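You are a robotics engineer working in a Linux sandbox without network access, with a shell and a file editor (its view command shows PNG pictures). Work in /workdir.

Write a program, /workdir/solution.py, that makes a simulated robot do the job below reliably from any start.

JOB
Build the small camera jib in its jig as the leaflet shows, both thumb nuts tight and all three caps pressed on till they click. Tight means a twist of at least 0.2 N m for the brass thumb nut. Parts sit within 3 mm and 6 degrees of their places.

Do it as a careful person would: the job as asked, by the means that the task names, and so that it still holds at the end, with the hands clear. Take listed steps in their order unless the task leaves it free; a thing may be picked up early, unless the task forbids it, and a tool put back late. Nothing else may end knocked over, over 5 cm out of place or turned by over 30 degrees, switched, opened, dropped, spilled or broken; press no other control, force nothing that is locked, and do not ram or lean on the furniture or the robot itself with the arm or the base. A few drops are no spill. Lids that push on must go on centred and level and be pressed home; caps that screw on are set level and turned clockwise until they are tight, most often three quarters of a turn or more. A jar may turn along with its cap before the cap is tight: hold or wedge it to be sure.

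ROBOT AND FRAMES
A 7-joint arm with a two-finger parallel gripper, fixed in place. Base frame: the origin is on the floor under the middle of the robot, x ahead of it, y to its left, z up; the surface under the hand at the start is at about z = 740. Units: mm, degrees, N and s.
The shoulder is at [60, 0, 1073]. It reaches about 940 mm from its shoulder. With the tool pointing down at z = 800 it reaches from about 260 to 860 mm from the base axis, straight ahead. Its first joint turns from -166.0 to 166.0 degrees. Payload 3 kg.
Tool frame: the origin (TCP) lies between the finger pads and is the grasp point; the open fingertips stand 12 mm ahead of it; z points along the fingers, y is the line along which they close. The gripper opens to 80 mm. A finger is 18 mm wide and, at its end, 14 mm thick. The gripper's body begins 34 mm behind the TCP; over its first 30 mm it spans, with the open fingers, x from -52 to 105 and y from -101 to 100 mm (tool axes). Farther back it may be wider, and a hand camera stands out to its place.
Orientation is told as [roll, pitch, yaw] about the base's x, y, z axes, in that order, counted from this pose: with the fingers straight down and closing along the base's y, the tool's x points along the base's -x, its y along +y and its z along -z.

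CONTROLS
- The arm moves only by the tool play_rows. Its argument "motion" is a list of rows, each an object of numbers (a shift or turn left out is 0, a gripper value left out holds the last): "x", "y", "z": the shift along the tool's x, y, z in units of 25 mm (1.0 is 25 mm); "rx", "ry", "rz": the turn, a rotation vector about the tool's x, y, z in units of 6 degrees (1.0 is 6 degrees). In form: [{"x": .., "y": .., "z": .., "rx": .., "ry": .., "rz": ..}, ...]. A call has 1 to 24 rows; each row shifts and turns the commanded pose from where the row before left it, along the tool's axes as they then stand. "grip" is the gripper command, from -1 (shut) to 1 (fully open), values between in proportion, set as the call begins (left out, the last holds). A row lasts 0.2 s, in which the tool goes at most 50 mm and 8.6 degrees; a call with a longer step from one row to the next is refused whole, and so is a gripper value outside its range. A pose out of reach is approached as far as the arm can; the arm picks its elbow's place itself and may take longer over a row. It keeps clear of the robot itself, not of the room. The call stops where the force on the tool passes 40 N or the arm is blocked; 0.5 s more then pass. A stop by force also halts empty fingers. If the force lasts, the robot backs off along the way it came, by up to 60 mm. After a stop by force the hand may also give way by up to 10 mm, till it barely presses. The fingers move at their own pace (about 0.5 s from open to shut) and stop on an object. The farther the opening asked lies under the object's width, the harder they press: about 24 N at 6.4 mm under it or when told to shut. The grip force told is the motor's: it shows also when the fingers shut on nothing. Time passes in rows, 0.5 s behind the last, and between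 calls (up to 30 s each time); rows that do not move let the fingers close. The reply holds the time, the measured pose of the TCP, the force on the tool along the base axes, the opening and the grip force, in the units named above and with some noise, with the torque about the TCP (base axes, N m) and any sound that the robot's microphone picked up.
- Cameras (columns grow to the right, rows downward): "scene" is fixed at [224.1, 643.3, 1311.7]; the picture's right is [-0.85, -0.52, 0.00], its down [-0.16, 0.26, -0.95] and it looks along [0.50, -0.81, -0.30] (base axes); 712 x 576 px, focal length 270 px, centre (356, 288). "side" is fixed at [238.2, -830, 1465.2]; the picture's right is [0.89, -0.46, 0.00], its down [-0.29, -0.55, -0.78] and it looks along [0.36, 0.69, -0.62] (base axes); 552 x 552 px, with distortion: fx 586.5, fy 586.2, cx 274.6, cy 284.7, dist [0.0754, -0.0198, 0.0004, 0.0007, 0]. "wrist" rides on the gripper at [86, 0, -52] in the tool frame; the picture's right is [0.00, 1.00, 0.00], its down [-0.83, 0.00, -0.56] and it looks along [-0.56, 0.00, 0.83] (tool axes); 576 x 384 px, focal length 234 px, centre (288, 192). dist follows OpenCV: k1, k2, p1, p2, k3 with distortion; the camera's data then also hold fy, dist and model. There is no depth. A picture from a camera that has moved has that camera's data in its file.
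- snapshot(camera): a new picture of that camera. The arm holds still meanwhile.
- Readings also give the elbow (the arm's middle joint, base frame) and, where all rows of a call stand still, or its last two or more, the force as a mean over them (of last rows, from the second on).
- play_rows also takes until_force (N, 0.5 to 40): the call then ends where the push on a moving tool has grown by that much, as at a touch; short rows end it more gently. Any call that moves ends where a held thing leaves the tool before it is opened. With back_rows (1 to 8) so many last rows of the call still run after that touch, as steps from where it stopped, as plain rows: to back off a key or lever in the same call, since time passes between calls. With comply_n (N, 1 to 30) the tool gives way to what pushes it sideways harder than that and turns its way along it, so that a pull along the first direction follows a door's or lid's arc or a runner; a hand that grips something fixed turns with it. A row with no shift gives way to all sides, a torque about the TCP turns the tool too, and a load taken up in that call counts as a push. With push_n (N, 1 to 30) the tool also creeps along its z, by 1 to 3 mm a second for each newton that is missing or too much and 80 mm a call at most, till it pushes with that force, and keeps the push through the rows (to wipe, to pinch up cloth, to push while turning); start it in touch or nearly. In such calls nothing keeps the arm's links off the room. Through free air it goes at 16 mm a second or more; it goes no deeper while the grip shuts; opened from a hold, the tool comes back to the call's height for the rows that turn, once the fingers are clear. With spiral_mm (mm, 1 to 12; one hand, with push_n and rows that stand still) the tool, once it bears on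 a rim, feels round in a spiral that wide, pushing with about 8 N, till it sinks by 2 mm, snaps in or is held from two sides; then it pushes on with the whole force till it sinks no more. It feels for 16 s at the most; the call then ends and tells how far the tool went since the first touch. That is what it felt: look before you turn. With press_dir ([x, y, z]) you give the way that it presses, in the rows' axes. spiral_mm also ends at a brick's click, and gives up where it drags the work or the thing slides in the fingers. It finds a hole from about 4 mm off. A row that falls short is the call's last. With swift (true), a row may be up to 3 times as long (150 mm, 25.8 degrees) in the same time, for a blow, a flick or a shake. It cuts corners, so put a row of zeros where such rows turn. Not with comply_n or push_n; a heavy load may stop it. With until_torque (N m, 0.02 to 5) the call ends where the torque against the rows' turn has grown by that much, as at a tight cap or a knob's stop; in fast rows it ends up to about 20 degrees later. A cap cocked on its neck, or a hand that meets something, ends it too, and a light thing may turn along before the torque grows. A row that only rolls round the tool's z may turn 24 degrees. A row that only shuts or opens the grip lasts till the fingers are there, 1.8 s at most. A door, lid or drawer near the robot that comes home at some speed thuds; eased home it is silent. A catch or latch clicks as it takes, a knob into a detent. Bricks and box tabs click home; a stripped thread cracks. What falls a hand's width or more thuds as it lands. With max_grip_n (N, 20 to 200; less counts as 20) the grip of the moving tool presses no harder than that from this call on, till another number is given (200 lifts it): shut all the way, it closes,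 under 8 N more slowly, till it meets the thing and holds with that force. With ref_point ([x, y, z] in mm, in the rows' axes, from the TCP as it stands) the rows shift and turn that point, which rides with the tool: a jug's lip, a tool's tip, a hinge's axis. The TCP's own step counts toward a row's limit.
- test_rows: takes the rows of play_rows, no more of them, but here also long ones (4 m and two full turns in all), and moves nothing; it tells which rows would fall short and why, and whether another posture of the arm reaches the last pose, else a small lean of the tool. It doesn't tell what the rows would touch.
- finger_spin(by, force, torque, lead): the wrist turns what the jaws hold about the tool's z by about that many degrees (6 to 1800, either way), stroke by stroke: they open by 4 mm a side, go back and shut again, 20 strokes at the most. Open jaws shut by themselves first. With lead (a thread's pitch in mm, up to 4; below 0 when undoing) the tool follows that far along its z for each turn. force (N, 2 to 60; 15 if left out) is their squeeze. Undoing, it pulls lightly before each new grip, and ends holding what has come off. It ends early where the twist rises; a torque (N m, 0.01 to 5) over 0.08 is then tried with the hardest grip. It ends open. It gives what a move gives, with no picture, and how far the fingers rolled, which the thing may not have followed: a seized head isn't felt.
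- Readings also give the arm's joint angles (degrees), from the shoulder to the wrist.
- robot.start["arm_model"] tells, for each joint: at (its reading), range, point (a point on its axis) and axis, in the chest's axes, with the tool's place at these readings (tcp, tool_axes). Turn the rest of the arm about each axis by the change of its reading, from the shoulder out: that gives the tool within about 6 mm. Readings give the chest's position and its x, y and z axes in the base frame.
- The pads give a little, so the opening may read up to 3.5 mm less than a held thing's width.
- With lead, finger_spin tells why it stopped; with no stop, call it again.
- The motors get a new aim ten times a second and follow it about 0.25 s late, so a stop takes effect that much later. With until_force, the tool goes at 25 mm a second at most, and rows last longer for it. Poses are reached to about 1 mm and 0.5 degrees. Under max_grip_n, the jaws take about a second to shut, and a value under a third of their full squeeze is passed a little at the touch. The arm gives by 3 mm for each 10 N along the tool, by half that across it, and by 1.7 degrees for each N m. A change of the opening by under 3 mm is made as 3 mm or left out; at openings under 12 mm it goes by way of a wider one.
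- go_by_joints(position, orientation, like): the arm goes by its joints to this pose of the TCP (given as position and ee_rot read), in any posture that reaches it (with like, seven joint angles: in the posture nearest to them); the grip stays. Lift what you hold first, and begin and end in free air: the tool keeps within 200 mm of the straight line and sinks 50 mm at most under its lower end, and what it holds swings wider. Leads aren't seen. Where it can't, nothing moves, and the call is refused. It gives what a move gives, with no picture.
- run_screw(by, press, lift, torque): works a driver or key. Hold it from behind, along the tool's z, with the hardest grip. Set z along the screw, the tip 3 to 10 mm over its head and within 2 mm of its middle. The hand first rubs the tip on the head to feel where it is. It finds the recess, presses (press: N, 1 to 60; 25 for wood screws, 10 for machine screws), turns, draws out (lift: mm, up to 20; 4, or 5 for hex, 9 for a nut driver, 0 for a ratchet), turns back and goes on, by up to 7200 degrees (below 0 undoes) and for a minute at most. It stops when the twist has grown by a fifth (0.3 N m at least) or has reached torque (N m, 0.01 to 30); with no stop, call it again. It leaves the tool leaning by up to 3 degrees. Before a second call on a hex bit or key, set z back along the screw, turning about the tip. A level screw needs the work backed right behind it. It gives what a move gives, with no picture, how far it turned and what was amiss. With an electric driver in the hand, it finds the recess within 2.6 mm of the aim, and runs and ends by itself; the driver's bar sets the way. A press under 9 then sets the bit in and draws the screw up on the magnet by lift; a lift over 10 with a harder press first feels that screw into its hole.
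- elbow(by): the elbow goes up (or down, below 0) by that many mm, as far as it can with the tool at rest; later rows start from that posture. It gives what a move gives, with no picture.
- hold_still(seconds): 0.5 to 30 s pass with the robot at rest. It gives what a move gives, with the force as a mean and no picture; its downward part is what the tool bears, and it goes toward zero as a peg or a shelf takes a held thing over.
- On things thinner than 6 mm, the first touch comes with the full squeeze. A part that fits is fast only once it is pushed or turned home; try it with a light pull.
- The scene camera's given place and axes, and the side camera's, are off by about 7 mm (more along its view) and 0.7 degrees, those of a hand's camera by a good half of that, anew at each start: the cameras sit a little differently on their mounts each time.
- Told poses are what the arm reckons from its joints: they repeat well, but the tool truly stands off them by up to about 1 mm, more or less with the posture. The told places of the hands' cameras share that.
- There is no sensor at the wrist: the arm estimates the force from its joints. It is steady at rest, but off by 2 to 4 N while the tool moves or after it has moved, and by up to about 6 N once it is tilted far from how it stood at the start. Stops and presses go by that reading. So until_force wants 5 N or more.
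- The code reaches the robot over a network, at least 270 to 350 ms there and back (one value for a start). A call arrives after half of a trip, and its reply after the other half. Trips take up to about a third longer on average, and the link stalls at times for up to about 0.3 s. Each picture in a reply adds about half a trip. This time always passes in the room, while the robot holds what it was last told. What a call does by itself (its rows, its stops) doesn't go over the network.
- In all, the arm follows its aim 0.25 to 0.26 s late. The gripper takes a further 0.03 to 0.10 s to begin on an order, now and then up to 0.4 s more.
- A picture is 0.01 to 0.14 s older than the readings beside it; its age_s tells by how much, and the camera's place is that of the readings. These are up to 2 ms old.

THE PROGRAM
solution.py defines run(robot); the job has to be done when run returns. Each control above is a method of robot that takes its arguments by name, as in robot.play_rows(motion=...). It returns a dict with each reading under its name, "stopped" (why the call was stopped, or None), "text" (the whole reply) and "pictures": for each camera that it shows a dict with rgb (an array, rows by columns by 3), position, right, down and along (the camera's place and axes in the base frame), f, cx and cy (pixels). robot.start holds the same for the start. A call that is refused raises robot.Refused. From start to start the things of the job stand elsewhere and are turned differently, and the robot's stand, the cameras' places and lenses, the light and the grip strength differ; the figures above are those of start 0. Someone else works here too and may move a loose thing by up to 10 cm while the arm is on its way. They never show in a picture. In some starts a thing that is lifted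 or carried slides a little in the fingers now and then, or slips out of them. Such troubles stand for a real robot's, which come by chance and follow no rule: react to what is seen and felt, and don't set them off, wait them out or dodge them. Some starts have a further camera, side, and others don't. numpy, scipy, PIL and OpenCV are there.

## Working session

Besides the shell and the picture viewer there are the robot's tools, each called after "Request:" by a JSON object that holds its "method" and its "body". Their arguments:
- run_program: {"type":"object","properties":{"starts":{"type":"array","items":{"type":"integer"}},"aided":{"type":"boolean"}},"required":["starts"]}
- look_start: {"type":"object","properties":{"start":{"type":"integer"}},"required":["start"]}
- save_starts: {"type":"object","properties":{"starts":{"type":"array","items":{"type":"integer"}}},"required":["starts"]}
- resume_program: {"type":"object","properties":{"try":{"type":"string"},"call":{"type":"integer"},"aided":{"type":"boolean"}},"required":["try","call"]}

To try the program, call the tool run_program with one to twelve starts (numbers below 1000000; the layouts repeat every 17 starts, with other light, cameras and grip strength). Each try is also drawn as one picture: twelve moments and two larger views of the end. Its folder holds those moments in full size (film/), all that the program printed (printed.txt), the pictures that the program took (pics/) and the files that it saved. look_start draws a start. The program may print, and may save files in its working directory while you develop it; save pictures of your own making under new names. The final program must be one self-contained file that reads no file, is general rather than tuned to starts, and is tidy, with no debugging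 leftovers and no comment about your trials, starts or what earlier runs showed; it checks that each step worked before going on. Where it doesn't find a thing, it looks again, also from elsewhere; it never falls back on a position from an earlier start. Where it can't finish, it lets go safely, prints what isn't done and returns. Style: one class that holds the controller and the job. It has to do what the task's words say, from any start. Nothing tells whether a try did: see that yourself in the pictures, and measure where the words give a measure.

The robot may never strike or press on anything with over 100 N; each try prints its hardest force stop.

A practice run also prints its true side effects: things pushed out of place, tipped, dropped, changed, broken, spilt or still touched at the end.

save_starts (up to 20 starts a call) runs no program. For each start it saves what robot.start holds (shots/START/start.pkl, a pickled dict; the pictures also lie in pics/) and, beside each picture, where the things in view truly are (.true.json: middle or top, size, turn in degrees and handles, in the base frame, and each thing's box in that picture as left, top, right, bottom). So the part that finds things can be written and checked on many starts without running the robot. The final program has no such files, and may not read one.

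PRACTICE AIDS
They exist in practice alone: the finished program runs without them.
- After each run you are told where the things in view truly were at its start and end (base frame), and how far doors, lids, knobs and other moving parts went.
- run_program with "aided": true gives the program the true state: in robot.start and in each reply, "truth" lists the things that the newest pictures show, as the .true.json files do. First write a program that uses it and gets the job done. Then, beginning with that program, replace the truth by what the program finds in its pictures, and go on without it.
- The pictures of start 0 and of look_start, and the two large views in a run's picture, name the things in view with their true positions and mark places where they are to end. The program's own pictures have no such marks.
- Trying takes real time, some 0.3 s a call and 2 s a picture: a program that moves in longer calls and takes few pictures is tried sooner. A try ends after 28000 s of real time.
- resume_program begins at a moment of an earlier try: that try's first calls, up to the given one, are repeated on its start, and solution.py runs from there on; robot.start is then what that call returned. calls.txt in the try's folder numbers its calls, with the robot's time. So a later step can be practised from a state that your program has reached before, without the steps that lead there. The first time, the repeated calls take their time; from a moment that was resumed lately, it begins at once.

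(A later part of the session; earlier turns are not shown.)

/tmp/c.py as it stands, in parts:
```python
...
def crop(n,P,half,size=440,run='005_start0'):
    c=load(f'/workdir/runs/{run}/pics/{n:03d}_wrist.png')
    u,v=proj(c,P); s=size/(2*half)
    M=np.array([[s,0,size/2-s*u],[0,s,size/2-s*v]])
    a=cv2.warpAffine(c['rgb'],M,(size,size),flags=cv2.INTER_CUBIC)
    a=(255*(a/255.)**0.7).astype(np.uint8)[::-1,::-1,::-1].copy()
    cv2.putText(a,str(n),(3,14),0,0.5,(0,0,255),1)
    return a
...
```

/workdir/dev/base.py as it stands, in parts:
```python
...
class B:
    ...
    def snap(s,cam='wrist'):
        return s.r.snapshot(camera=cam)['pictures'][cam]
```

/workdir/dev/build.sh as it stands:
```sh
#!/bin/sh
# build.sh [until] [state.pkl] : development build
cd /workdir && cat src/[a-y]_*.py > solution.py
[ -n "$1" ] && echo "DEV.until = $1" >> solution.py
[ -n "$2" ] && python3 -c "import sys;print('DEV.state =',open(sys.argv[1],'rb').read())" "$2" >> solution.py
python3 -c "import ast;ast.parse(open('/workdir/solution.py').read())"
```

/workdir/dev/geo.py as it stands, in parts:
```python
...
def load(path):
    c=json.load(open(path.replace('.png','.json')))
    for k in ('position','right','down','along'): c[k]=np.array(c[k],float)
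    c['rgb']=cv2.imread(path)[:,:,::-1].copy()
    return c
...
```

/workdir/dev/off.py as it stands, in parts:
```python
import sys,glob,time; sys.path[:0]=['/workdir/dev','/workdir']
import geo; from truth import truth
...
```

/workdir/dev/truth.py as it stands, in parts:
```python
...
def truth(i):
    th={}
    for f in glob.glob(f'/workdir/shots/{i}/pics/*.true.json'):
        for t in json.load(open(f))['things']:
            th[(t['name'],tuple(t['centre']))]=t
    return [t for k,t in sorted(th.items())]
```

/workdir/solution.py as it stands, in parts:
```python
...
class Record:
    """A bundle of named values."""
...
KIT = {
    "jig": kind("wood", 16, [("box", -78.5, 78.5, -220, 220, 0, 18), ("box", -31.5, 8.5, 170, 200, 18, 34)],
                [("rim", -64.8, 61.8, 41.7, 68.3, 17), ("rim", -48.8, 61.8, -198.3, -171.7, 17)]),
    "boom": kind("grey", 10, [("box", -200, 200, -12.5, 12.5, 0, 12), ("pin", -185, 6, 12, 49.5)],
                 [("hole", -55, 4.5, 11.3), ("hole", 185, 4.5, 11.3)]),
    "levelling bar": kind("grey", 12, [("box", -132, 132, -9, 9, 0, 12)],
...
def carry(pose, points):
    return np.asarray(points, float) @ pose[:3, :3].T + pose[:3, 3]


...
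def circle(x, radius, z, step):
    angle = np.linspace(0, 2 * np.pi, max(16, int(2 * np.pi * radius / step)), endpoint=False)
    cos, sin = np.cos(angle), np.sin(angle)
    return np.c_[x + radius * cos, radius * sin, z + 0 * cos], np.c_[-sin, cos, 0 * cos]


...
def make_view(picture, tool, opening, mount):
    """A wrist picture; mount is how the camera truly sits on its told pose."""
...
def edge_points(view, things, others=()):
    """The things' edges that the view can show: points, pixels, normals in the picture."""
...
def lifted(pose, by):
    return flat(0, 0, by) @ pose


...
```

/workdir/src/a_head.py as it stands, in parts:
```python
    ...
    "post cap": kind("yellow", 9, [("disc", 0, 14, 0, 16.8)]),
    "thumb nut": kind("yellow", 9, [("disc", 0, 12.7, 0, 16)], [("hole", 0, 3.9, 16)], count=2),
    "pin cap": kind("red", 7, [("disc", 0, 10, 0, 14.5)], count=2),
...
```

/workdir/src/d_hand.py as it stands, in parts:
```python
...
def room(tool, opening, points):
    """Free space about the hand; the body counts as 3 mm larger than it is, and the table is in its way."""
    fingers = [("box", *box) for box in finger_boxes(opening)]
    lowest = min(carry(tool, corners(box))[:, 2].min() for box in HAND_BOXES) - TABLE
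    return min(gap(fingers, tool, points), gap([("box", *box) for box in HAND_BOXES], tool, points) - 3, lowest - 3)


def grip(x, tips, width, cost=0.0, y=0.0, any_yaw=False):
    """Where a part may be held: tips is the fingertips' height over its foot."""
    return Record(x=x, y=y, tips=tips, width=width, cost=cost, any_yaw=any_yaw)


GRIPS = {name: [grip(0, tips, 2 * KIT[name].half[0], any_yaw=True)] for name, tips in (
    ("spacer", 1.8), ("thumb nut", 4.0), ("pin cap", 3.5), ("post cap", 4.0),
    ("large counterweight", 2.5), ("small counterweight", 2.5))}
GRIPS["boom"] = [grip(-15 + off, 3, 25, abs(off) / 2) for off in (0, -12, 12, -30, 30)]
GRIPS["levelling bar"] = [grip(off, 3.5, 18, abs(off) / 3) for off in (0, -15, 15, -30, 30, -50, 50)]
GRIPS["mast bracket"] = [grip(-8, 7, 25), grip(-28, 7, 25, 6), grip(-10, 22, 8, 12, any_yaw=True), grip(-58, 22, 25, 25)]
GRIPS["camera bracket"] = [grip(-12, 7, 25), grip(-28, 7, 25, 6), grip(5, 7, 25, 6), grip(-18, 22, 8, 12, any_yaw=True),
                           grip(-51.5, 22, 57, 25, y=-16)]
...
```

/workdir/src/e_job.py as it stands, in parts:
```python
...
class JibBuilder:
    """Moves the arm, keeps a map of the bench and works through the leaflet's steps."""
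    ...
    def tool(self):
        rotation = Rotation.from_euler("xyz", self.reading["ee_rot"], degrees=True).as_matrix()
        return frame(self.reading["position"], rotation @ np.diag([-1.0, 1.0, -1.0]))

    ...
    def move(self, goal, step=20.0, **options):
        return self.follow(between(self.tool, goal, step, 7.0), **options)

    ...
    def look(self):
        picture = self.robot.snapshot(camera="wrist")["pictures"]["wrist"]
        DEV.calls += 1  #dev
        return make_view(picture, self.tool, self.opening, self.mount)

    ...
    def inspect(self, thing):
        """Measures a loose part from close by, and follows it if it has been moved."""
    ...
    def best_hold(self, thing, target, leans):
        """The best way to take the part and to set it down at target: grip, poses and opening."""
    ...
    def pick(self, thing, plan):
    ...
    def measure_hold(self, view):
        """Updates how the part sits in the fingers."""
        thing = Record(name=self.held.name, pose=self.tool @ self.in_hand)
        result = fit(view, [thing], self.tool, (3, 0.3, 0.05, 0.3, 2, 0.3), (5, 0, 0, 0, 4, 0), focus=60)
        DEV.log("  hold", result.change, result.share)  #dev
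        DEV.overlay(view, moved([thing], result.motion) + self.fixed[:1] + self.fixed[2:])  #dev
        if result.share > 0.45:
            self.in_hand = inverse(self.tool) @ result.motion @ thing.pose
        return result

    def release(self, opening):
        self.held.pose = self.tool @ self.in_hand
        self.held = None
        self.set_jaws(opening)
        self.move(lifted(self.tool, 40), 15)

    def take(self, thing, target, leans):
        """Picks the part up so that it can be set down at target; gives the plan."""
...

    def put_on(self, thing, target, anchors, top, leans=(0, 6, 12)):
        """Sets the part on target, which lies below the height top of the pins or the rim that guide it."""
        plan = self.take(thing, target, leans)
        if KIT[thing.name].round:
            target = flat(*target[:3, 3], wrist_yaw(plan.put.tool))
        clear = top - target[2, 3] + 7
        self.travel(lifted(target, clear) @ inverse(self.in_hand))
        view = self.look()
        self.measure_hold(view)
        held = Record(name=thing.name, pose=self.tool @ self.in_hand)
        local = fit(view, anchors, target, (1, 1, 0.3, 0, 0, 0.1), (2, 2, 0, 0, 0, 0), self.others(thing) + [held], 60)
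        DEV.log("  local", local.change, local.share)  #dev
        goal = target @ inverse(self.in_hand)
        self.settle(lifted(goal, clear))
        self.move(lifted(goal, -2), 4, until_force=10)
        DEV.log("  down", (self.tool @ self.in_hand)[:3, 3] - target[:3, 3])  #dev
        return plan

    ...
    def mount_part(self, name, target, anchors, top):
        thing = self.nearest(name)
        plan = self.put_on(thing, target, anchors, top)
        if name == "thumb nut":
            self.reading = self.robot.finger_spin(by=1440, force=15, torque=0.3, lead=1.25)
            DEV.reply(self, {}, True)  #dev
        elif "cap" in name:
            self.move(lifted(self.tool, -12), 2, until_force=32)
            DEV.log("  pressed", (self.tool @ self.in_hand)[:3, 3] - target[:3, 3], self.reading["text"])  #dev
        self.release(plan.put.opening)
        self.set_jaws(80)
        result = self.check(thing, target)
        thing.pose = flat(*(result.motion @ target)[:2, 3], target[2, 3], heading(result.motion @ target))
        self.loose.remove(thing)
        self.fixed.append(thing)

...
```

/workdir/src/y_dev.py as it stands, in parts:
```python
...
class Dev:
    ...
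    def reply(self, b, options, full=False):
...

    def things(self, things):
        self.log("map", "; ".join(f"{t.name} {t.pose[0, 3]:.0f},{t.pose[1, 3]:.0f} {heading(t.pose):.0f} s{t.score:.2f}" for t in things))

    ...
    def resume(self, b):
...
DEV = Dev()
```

View /tmp/m2.png

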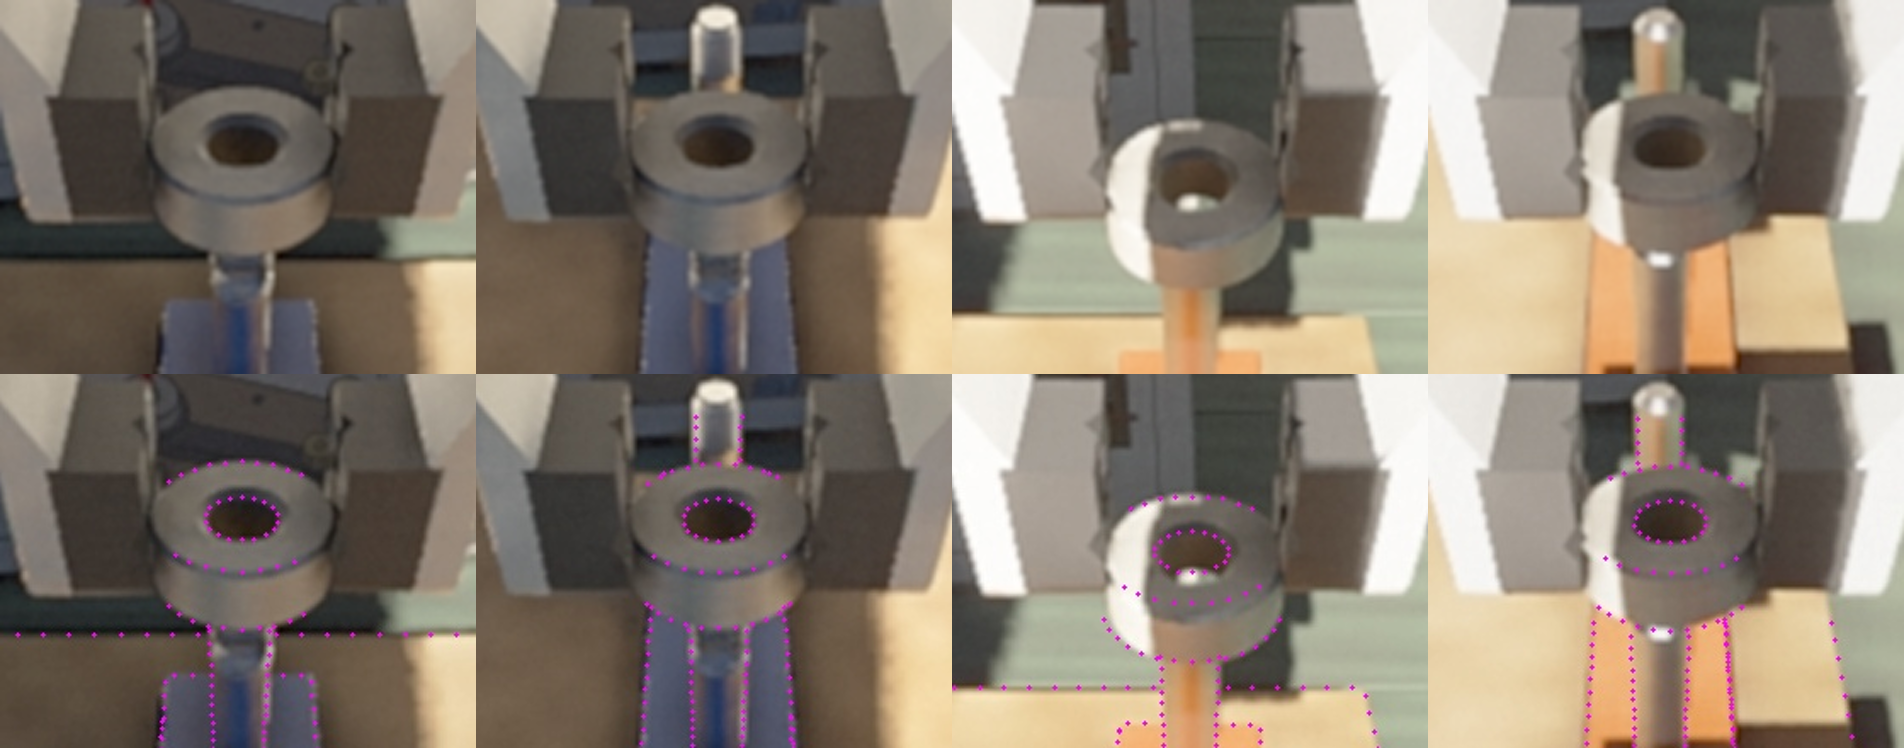

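```bash
cd /workdir && python3 - <<'E'
import cv2,numpy as np,glob
fs=sorted(glob.glob('runs/006_start[3,5,7]/pics/*wrist.png'))
ims=[]
for f in [fs[k] for k in (1,3,8,14,15,20,26,27)]:
    b=cv2.imread(f)[::-1,::-1][45:135,135:215]
    ims.append(cv2.resize((255*(b/255.)**.6).astype('u1'),None,fx=6,fy=6,interpolation=cv2.INTER_CUBIC))
cv2.imwrite('/tmp/m2.png',np.vstack([np.hstack(ims[:4]),np.hstack(ims[4:])]))
E
```

```text
(no output)
```

View /tmp/m2.png

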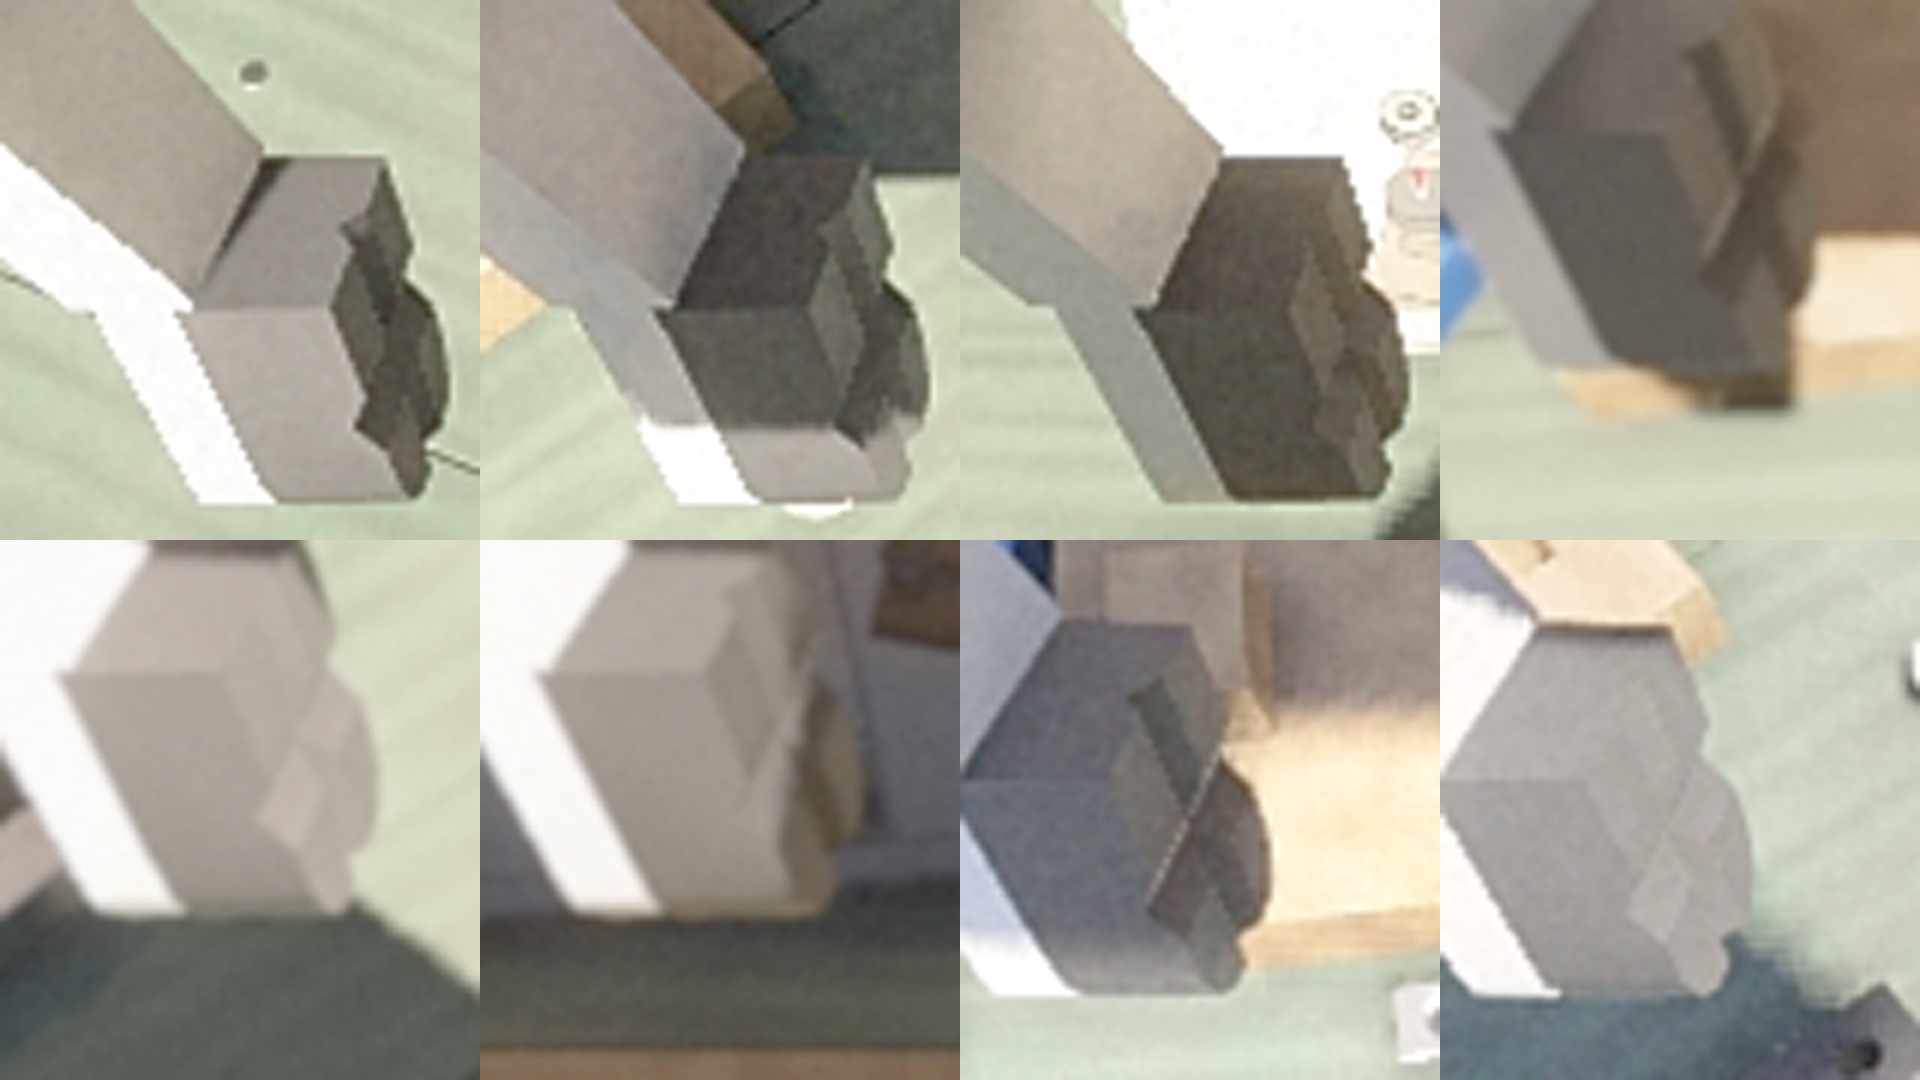

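```bash
cd /workdir && python3 - <<'E'
p='src/e_job.py'; s=open(p).read()
s=s.replace('''        picture = self.robot.snapshot(camera="wrist")["pictures"]["wrist"]
        DEV.calls += 1  #dev
''','''        reply = self.robot.snapshot(camera="wrist")
        picture = reply["pictures"]["wrist"]
        DEV.snap(self, reply)  #dev
''')
open(p,'w').write(s)
p='src/y_dev.py'; s=open(p).read()
s=s.replace('''    def things(self''','''    def snap(self, b, reply):
        self.calls += 1
        picture = dict(reply["pictures"]["wrist"])
        picture["rgb"] = cv2.imencode(".png", np.asarray(picture["rgb"]))[1]
        self.truth = reply.get("truth")
        pickle.dump(dict(picture=picture, tool=b.tool, opening=b.opening, mount=b.mount, table=b.table, truth=self.truth,
                         held=b.held and b.held.name, in_hand=b.in_hand, fixed=[(t.name, t.pose) for t in b.fixed],
                         loose=[(t.name, t.pose) for t in b.loose if t is not b.held]), open(f"view_{self.calls:03d}.pkl", "wb"))

    def things(self''')
open(p,'w').write(s)
E
dev/build.sh 99 runs/008_start0/state_00_call23.pkl && cat >> solution.py <<'E'
def run(robot):
    b=JibBuilder(robot); DEV.resume(b); DEV.verbose=False
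    for name,leans in (('spacer',(0,3,6,6,12,25)),('pin cap',(12,20)),('thumb nut',(3,6,12,25))):
        thing=min((t for t in b.loose if t.name==name),key=lambda t:np.hypot(t.pose[0,3]-60,t.pose[1,3]))
        for lean in leans:
            try:
                b.inspect(thing)
                plan=b.best_hold(thing,thing.pose,(lean,))
                if not plan: print('no plan',name,lean); continue
                b.pick(thing,plan); t0=b.tool
                b.move(lifted(t0,30)); b.look()
                tr=DEV.truth if isinstance(DEV.truth,list) else DEV.truth['things']
                tr=min(tr,key=lambda t:np.linalg.norm(np.array(t['centre'])-b.tool[:3,3]))
                exp=carry(b.tool@b.in_hand,(0,0,KIT[name].height/2))
                print('RESULT',DEV.calls,name,'lean',lean,'w',b.opening,'tilt',tr['tilt'],'off',b.tool[:3,:3].T@(np.array(tr['centre'])-exp),tr['foot_top_z'])
                b.move(lifted(t0,0.5),5,until_force=8); b.release(plan.take.opening)
            except Trouble as e: print('trouble',name,lean,e)
E
```

```text
(no output)
```

Request:
{"method": "resume_program", "body": {"try": "008_start0", "call": 23, "aided": true}}

```text
start 0: the program ran to its end; ended at 270 s after 158 calls; force stops 0; side effects: none; picture: runs/009_start0/film.png
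truly, at the start (base frame, mm): mast bracket middle [795.0, 184.0, 761.0], turned -88.0 degrees; camera bracket middle [801.0, -435.0, 763.0], turned -87.0 degrees; spacer middle [460.0, -314.0, 744.0], turned -64.0 degrees; spacer middle [521.0, -427.0, 744.0], turned -110.0 degrees; spacer middle [557.0, -381.0, 744.0], turned -95.0 degrees; spacer middle [640.0, -414.0, 744.0], turned -101.0 degrees; jib boom middle [543.0, -129.0, 765.0], turned -96.0 degrees; leveling bar middle [629.0, -110.0, 746.0], turned -87.0 degrees; large counterweight middle [551.0, 124.0, 747.0], turned -94.0 degrees; small counterweight middle [594.0, 259.0, 746.0], turned -59.0 degrees; brass thumb nut middle [683.0, 128.0, 748.0], turned -122.0 degrees; pin cap middle [697.0, -553.0, 747.0], turned -111.0 degrees; brass thumb nut middle [751.0, 278.0, 748.0], turned -114.0 degrees; pin cap middle [700.0, -512.0, 747.0], turned -103.0 degrees; post cap middle [703.0, 258.0, 748.0], turned -93.0 degrees
truly, at the end (base frame, mm): mast bracket middle [795.0, 184.0, 761.0], turned -88.0 degrees; camera bracket middle [801.0, -435.0, 763.0], turned -87.0 degrees; spacer middle [460.0, -314.0, 744.0], turned -63.0 degrees; spacer middle [521.0, -427.0, 744.0], turned -110.0 degrees; spacer middle [557.0, -381.0, 744.0], turned -95.0 degrees; spacer middle [640.0, -414.0, 744.0], turned -101.0 degrees; jib boom middle [543.0, -129.0, 765.0], turned -96.0 degrees; leveling bar middle [629.0, -110.0, 746.0], turned -87.0 degrees; large counterweight middle [551.0, 124.0, 747.0], turned -94.0 degrees; small counterweight middle [594.0, 259.0, 746.0], turned -59.0 degrees; brass thumb nut middle [688.0, 127.0, 748.0], turned -123.0 degrees; pin cap middle [697.0, -553.0, 747.0], turned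 -111.0 degrees; brass thumb nut middle [751.0, 278.0, 748.0], turned -114.0 degrees; pin cap middle [708.0, -511.0, 747.0], turned -102.0 degrees; post cap middle [703.0, 258.0, 748.0], turned -93.0 degrees; leaflet middle [968.0, -99.0, 873.0], turned -85.0 degrees
 -0.09]
RESULT 96 spacer lean 25 w 20.5 tilt 0 off [ 1.24 -0.24  2.95] [769.0, 777.0]
[102]   seen pin cap [ 700.71 -511.91  740.  ] 0.0 0.69 was [ 700.21 -512.    740.  ]
[102]   pick pin cap {'x': 0, 'y': 0.0, 'tips': 3.5, 'width': 20, 'cost': 0.0, 'any_yaw': True} lean 12 yaw -15.0 -15.0 open 26 cost 18.39
[104]    miss [-0.17  1.13 -0.68] [ 0.16  0.4  -0.19]
[105]    miss [-0.04 -0.4   0.41] [-0.24  0.1  -0.2 ]
RESULT 110 pin cap lean 12 w 19.2 tilt 0 off [ 1.41  0.3  -0.66] [771.0, 786.0]
[116]   seen pin cap [ 700.63 -510.92  739.9 ] -0.0 0.7 was [ 700.79 -511.22  739.9 ]
[116]   pick pin cap {'x': 0, 'y': 0.0, 'tips': 3.5, 'width': 20, 'cost': 0.0, 'any_yaw': True} lean 20 yaw -90.0 -90.0 open 36 cost 10.36
[118]    miss [-0.15  0.93 -0.64] [0.03 0.   0.09]
[119]    miss [ 0.61 -0.37  0.57] [0.03 0.   0.09]
RESULT 124 pin cap lean 20 w 19.2 tilt 0 off [ 0.06  0.02 -0.5 ] [770.0, 785.0]
[130]   seen thumb nut [684.62 127.7  740.  ] -0.0 0.67 was [684.43 127.08 740.  ]
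[130]   pick thumb nut {'x': 0, 'y': 0.0, 'tips': 4.0, 'width': 25.4, 'cost': 0.0, 'any_yaw': True} lean 3 yaw 45.0 15.0 open 41.4 cost -1.69
[132]    miss [-0.24  0.13  0.86] [-0.01  0.3  -0.1 ]
[133]    miss [-0.39  0.06 -0.53] [-0.01  0.3  -0.1 ]
RESULT 138 thumb nut lean 3 w 25.1 tilt 0 off [ 0.13 -0.1   0.39] [770.0, 786.0]
[144]   seen thumb nut [685.69 127.24 739.9 ] -0.0 0.69 was [685.31 128.35 739.9 ]
[144]   pick thumb nut {'x': 0, 'y': 0.0, 'tips': 4.0, 'width': 25.4, 'cost': 0.0, 'any_yaw': True} lean 6 yaw 60.0 0.0 open 41.4 cost 0.43
[146]    miss [-0.22 -0.37 -0.76] [-0.08  0.    0.2 ]
[147]    miss [0.69 0.44 0.25] [-0.08  0.    0.2 ]
RESULT 152 thumb nut lean 6 w 25.4 tilt 0 off [0.2  0.51 0.28] [770.0, 786.0]
[158]   seen thumb nut [687.17 127.43 739.8 ] -0.0 0.65 was [686.42 127.98 739.8 ]
[158]   pick thumb nut {'x': 0, 'y': 0.0, 'tips': 4.0, 'width': 25.4, 'cost': 0.0, 'any_yaw': True} lean 12 yaw 60.0 0.0 open 41.4 cost 3.43
[160]    miss [-0.1   0.09  0.01] [ 0.12 -0.2   0.1 ]
RESULT 164 thumb nut lean 12 w 25.4 tilt 0 off [ 0.89 -0.25  0.01] [770.0, 786.0]
[170]   seen thumb nut [687.86 126.65 740.1 ] -0.0 0.67 was [687.74 127.29 740.1 ]
[170]   pick thumb nut {'x': 0, 'y': 0.0, 'tips': 4.0, 'width': 25.4, 'cost': 0.0, 'any_yaw': True} lean 25 yaw 45.0 -45.0 open 41.4 cost 18.61
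[172]    miss [0.23 0.71 0.35] [-0.07 -0.3   0.27]
[173]    miss [ 0.03 -0.43 -0.43] [-0.07 -0.3   0.27]
RESULT 178 thumb nut lean 25 w 25.1 tilt 0 off [-0.1   0.81  0.05] [770.0, 786.0]
```

```bash
cd /workdir && grep -E 'RESULT|trouble|no plan' runs/009_start0/printed.txt; cat > dev/views.py <<'E'
import sys,glob,time,pickle; sys.path[:0]=['/workdir/dev','/workdir']
from solution import *
def loadview(f):
    d=pickle.load(open(f,'rb')); p=dict(d['picture']); p['rgb']=cv2.imdecode(p['rgb'],1)
    v=make_view(p,d['tool'],d['opening'],d['mount'])
    r=Record(**d); r.view=v
    r.fixed=[Record(name=n,pose=p) for n,p in d['fixed']]; r.loose=[Record(name=n,pose=p) for n,p in d['loose']]
    return r
def draw(view,things=(),others=(),S=2,crop=None,text=''):
    a=cv2.resize((255*(view.rgb/255.)**.7).astype('u1'),None,fx=S,fy=S,interpolation=cv2.INTER_CUBIC)[:,:,::-1].copy()
    if things:
        for p in edge_points(view,things,others)[1]: cv2.circle(a,tuple(np.round((p+.5)*S-.5).astype(int)),1 if S>=2 else 0,(255,0,255),-1)
    a=a[::-1,::-1]
    if crop: a=a[int(crop[1]*S):int(crop[3]*S),int(crop[0]*S):int(crop[2]*S)]
    a=a.copy(); cv2.putText(a,text,(3,14),0,0.5,(0,0,255),1)
    return a
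def sheet(ims,cols,out='/tmp/m1.png'):
    h=max(a.shape[0] for a in ims); w=max(a.shape[1] for a in ims)
    ims=[cv2.copyMakeBorder(a,0,h-a.shape[0],0,w-a.shape[1],0) for a in ims]
    while len(ims)%cols: ims.append(ims[0]*0)
    cv2.imwrite(out,np.vstack([np.hstack(ims[i:i+cols]) for i in range(0,len(ims),cols)]))
E
python3 - <<'E'
import sys; sys.path.insert(0,'dev')
from views import *
ims=[]
for f in sorted(glob.glob('runs/009_start0/view_*.pkl')):
    r=loadview(f)
    if r.held:
        t=Record(name=r.held,pose=r.tool@r.in_hand)
        ims.append(draw(r.view,[t],S=3,crop=(225,55,350,165),text=f[-7:-4]))
sheet(ims,4)
E
```

```text
RESULT 32 spacer lean 0 w 20.8 tilt 0 off [ 0.82 -0.46 -0.6 ] [771.0, 779.0]
RESULT 44 spacer lean 3 w 20.5 tilt 0 off [ 0.94 -0.09  0.25] [770.0, 778.0]
RESULT 56 spacer lean 6 w 20.5 tilt 0 off [ 0.51 -0.49  1.45] [770.0, 778.0]
RESULT 69 spacer lean 6 w 20.5 tilt 0 off [0.08 0.24 1.7 ] [770.0, 778.0]
RESULT 83 spacer lean 12 w 20.5 tilt 0 off [-0.82  0.02  2.93] [770.0, 778.0]
RESULT 96 spacer lean 25 w 20.5 tilt 0 off [ 1.24 -0.24  2.95] [769.0, 777.0]
RESULT 110 pin cap lean 12 w 19.2 tilt 0 off [ 1.41  0.3  -0.66] [771.0, 786.0]
RESULT 124 pin cap lean 20 w 19.2 tilt 0 off [ 0.06  0.02 -0.5 ] [770.0, 785.0]
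RESULT 138 thumb nut lean 3 w 25.1 tilt 0 off [ 0.13 -0.1   0.39] [770.0, 786.0]
RESULT 152 thumb nut lean 6 w 25.4 tilt 0 off [0.2  0.51 0.28] [770.0, 786.0]
RESULT 164 thumb nut lean 12 w 25.4 tilt 0 off [ 0.89 -0.25  0.01] [770.0, 786.0]
RESULT 178 thumb nut lean 25 w 25.1 tilt 0 off [-0.1   0.81  0.05] [770.0, 786.0]
```

View /tmp/m1.png

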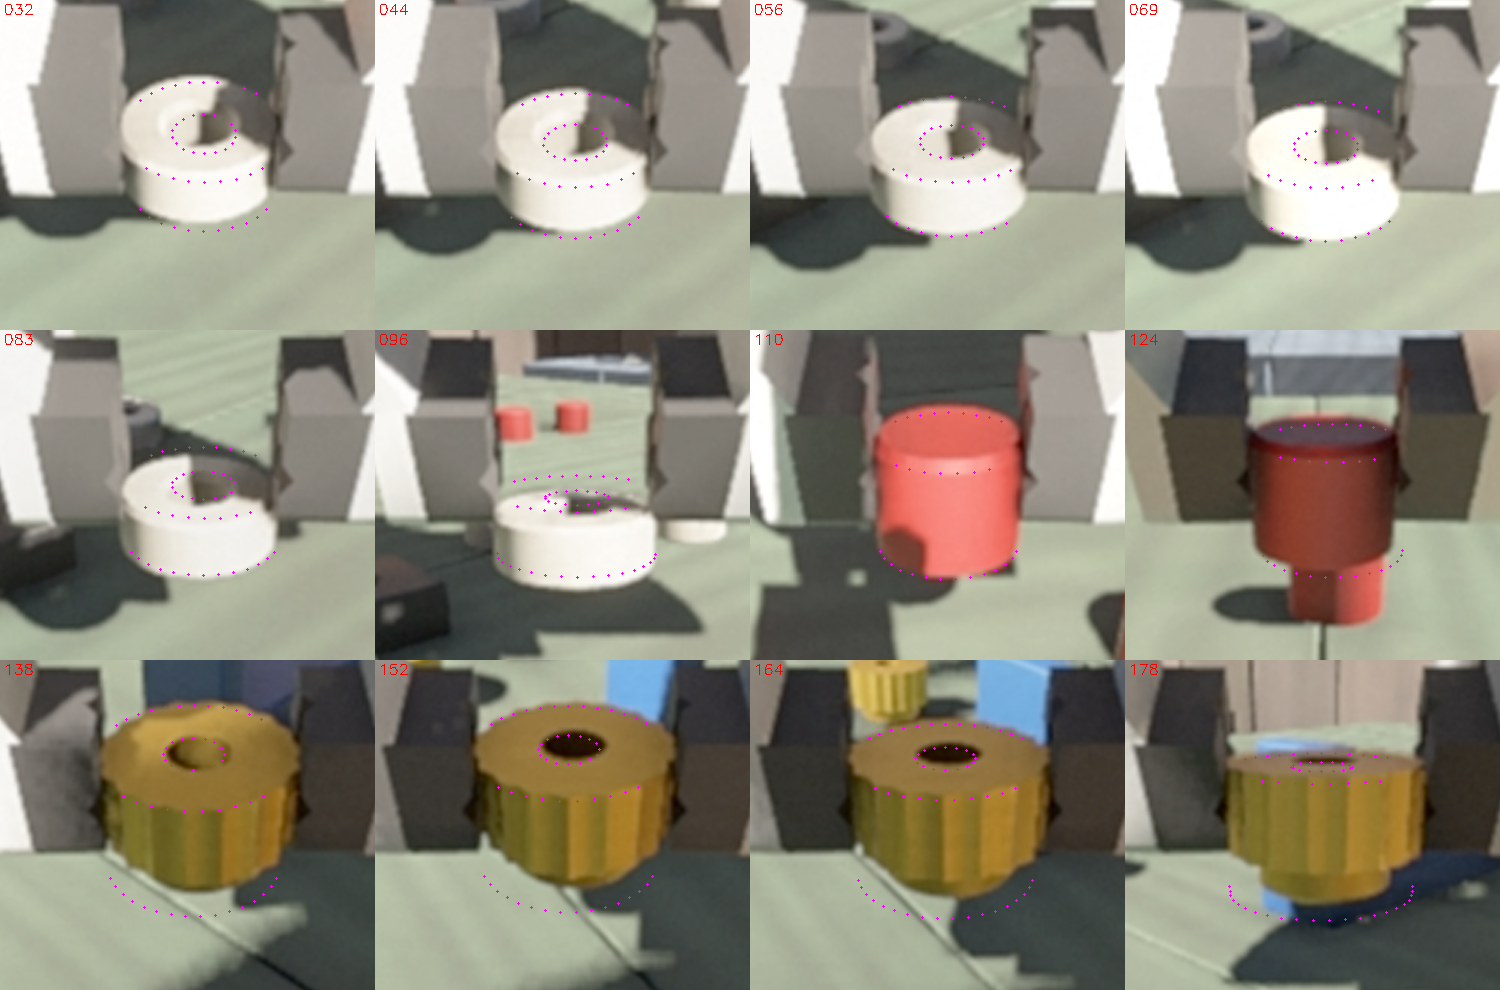

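```bash
cd /workdir && python3 - <<'E'
p='src/a_head.py'; s=open(p).read()
s=s.replace('[("disc", 0, 12.7, 0, 16)]','[("disc", 0, 12.7, 4, 16), ("disc", 0, 9.5, 0, 4)]')
open(p,'w').write(s)
p='src/d_hand.py'; s=open(p).read()
s=s.replace('grip(-8, 7, 25), grip(-28, 7, 25, 6)','grip(-8, 8.2, 25), grip(-28, 8.2, 25, 8)').replace('grip(-12, 7, 25), grip(-28, 7, 25, 6), grip(5, 7, 25, 6)','grip(-12, 8.2, 25), grip(-28, 8.2, 25, 8), grip(5, 8.2, 25, 8)')
s=s.replace('grip(off, 3.5, 18','grip(off, 4.5, 18')
s=s.replace('counts as 3 mm larger','counts as 1.5 mm larger').replace('points) - 3, lowest - 3)','points) - 1.5, lowest - 1.5)')
s=s.replace('("thumb nut", 4.0)','("thumb nut", 5.0)')
open(p,'w').write(s)
p='src/e_job.py'; s=open(p).read()
s=s.replace('''        if result.share > 0.45:
            self.in_hand''','''        if result.share > 1.45:
            self.in_hand''')
s=s.replace('leans=(0, 6, 12)','leans=(0, 3, 6, 12, 18)')
s=s.replace('''            self.reading = self.robot.finger_spin(by=1440, force=15, torque=0.3, lead=1.25)
''','''            self.reading = self.robot.finger_spin(by=1440, force=15, torque=0.3, lead=1.25)
''')
open(p,'w').write(s)
E
dev/build.sh 99 runs/008_start0/state_07_call146.pkl
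```

```text
(no output)
```

Request:
{"method": "resume_program", "body": {"try": "008_start0", "call": 146}}

```text
start 0: the program crashed; ended at 269 s after 7 calls; force stops 0; side effects: none; picture: runs/010_start0/film.png
truly, at the start (base frame, mm): mast bracket middle [795.0, 184.0, 761.0], turned -88.0 degrees; camera bracket middle [801.0, -435.0, 763.0], turned -87.0 degrees; spacer middle [460.0, -314.0, 744.0], turned -64.0 degrees; spacer middle [521.0, -427.0, 744.0], turned -110.0 degrees; spacer middle [557.0, -381.0, 744.0], turned -95.0 degrees; spacer middle [640.0, -414.0, 744.0], turned -101.0 degrees; jib boom middle [543.0, -129.0, 765.0], turned -96.0 degrees; leveling bar middle [629.0, -110.0, 746.0], turned -87.0 degrees; large counterweight middle [551.0, 124.0, 747.0], turned -94.0 degrees; small counterweight middle [594.0, 259.0, 746.0], turned -59.0 degrees; brass thumb nut middle [683.0, 128.0, 748.0], turned -122.0 degrees; pin cap middle [697.0, -553.0, 747.0], turned -111.0 degrees; brass thumb nut middle [751.0, 278.0, 748.0], turned -114.0 degrees; pin cap middle [700.0, -512.0, 747.0], turned -103.0 degrees; post cap middle [703.0, 258.0, 748.0], turned -93.0 degrees
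truly, at the end (base frame, mm): mast bracket middle [756.0, -75.0, 776.0], turned -90.0 degrees; camera bracket middle [756.0, -331.0, 775.0], turned -90.0 degrees; spacer middle [460.0, -314.0, 744.0], turned -64.0 degrees; spacer middle [738.0, -315.0, 770.0], turned -75.0 degrees; spacer middle [557.0, -381.0, 744.0], turned -95.0 degrees; spacer middle [640.0, -414.0, 744.0], turned -101.0 degrees; jib boom middle [706.0, -130.0, 775.0], turned -90.0 degrees; leveling bar middle [629.0, -110.0, 746.0], turned -87.0 degrees; large counterweight middle [551.0, 124.0, 747.0], turned -94.0 degrees; small counterweight middle [594.0, 259.0, 746.0], turned -59.0 degrees; brass thumb nut middle [683.0, 128.0, 748.0], turned -122.0 degrees; pin cap middle [697.0, -553.0, 747.0], turned -111.0 degrees; brass thumb nut middle [751.0, 278.0, 748.0], turned -114.0 degrees; pin cap middle [700.0, -512.0, 747.0], turned -103.0 degrees; post cap middle [703.0, 258.0, 748.0], turned -93.0 degrees; leaflet middle [968.0, -99.0, 873.0], turned -85.0 degrees
[146] STEP 7 levelling bar t 253.6
[147]     > {'grip': 1.0} [691.6, -120.1, 960.2] [-0.4, 0.2, -10.7] F [0.0, -0.5, -1.1] T [0.07, 0.24, 0.04] w 79.9 0.0 None 
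[148]     > {} [597.6, -112.3, 866.9] [0.1, 0.0, 3.4] F [1.2, -0.1, -0.2] T [-0.02, 0.21, 0.06] w 79.9 0.0 None 
[149]   seen levelling bar [ 629.92 -110.78  740.  ] -86.69 0.71 was [ 629.32 -110.63  740.  ]
[149]   pick levelling bar {'x': 15, 'y': 0.0, 'tips': 4.5, 'width': 18, 'cost': 5.0, 'any_yaw': False} lean 0 yaw -86.69 -89.97 open 34 cost 15.88
[150]     > {} [630.3, -125.8, 781.2] [-0.1, 0.2, -86.6] F [-0.8, 0.0, 0.4] T [-0.02, 0.06, 0.11] w 79.9 0.0 None 
[151]     > {'grip': -0.15000000000000002} [630.1, -126.1, 781.7] [0.0, 0.2, -86.6] F [-0.5, 0.8, -0.1] T [-0.08, 0.11, 0.07] w 33.5 0.1 None 
[151]    miss [0.3 0.7 0.2] [-0.   -0.2   0.09]
[152]     > {'until_force': 10} [632.3, -126.1, 764.4] [0.8, -0.2, -86.8] F [-1.7, 0.2, 1.3] T [0.03, -0.13, 0.04] w 33.5 0.1 stopped in row 6: the force on the tool changed by as much as was asked; the commanded pose now lies on the row's line, as far along as the tool got {'stopped in row 6': "the force on the tool changed by as much as was asked; the commanded pose now lies on the row's line, as far along as the tool got"}
[153]     > {} [629.4, -125.2, 780.9] [-0.8, 0.0, -86.8] F [0.4, 0.3, -1.1] T [-0.08, 0.32, 0.06] w 33.5 0.1 None 
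Traceback (most recent call last):
  File "solution.py", line 963, in run
    JibBuilder(robot).build()
    ~~~~~~~~~~~~~~~~~~~~~~~^^
  File "solution.py", line 959, in build
    self.mount_part(*step)
    ~~~~~~~~~~~~~~~^^^^^^^
  File "solution.py", line 918, in mount_part
    plan = self.put_on(thing, target, anchors, top)
  File "solution.py", line 886, in put_on
    plan = self.take(thing, target, leans)
  File "solution.py", line 881, in take
    self.pick(thing, plan)
    ~~~~~~~~~^^^^^^^^^^^^^
  File "solution.py", line 846, in pick
    raise Trouble(f"the fingers met something on the way to the {thing.name}")
<run_path>.Trouble: the fingers met something on the way to the levelling bar
```

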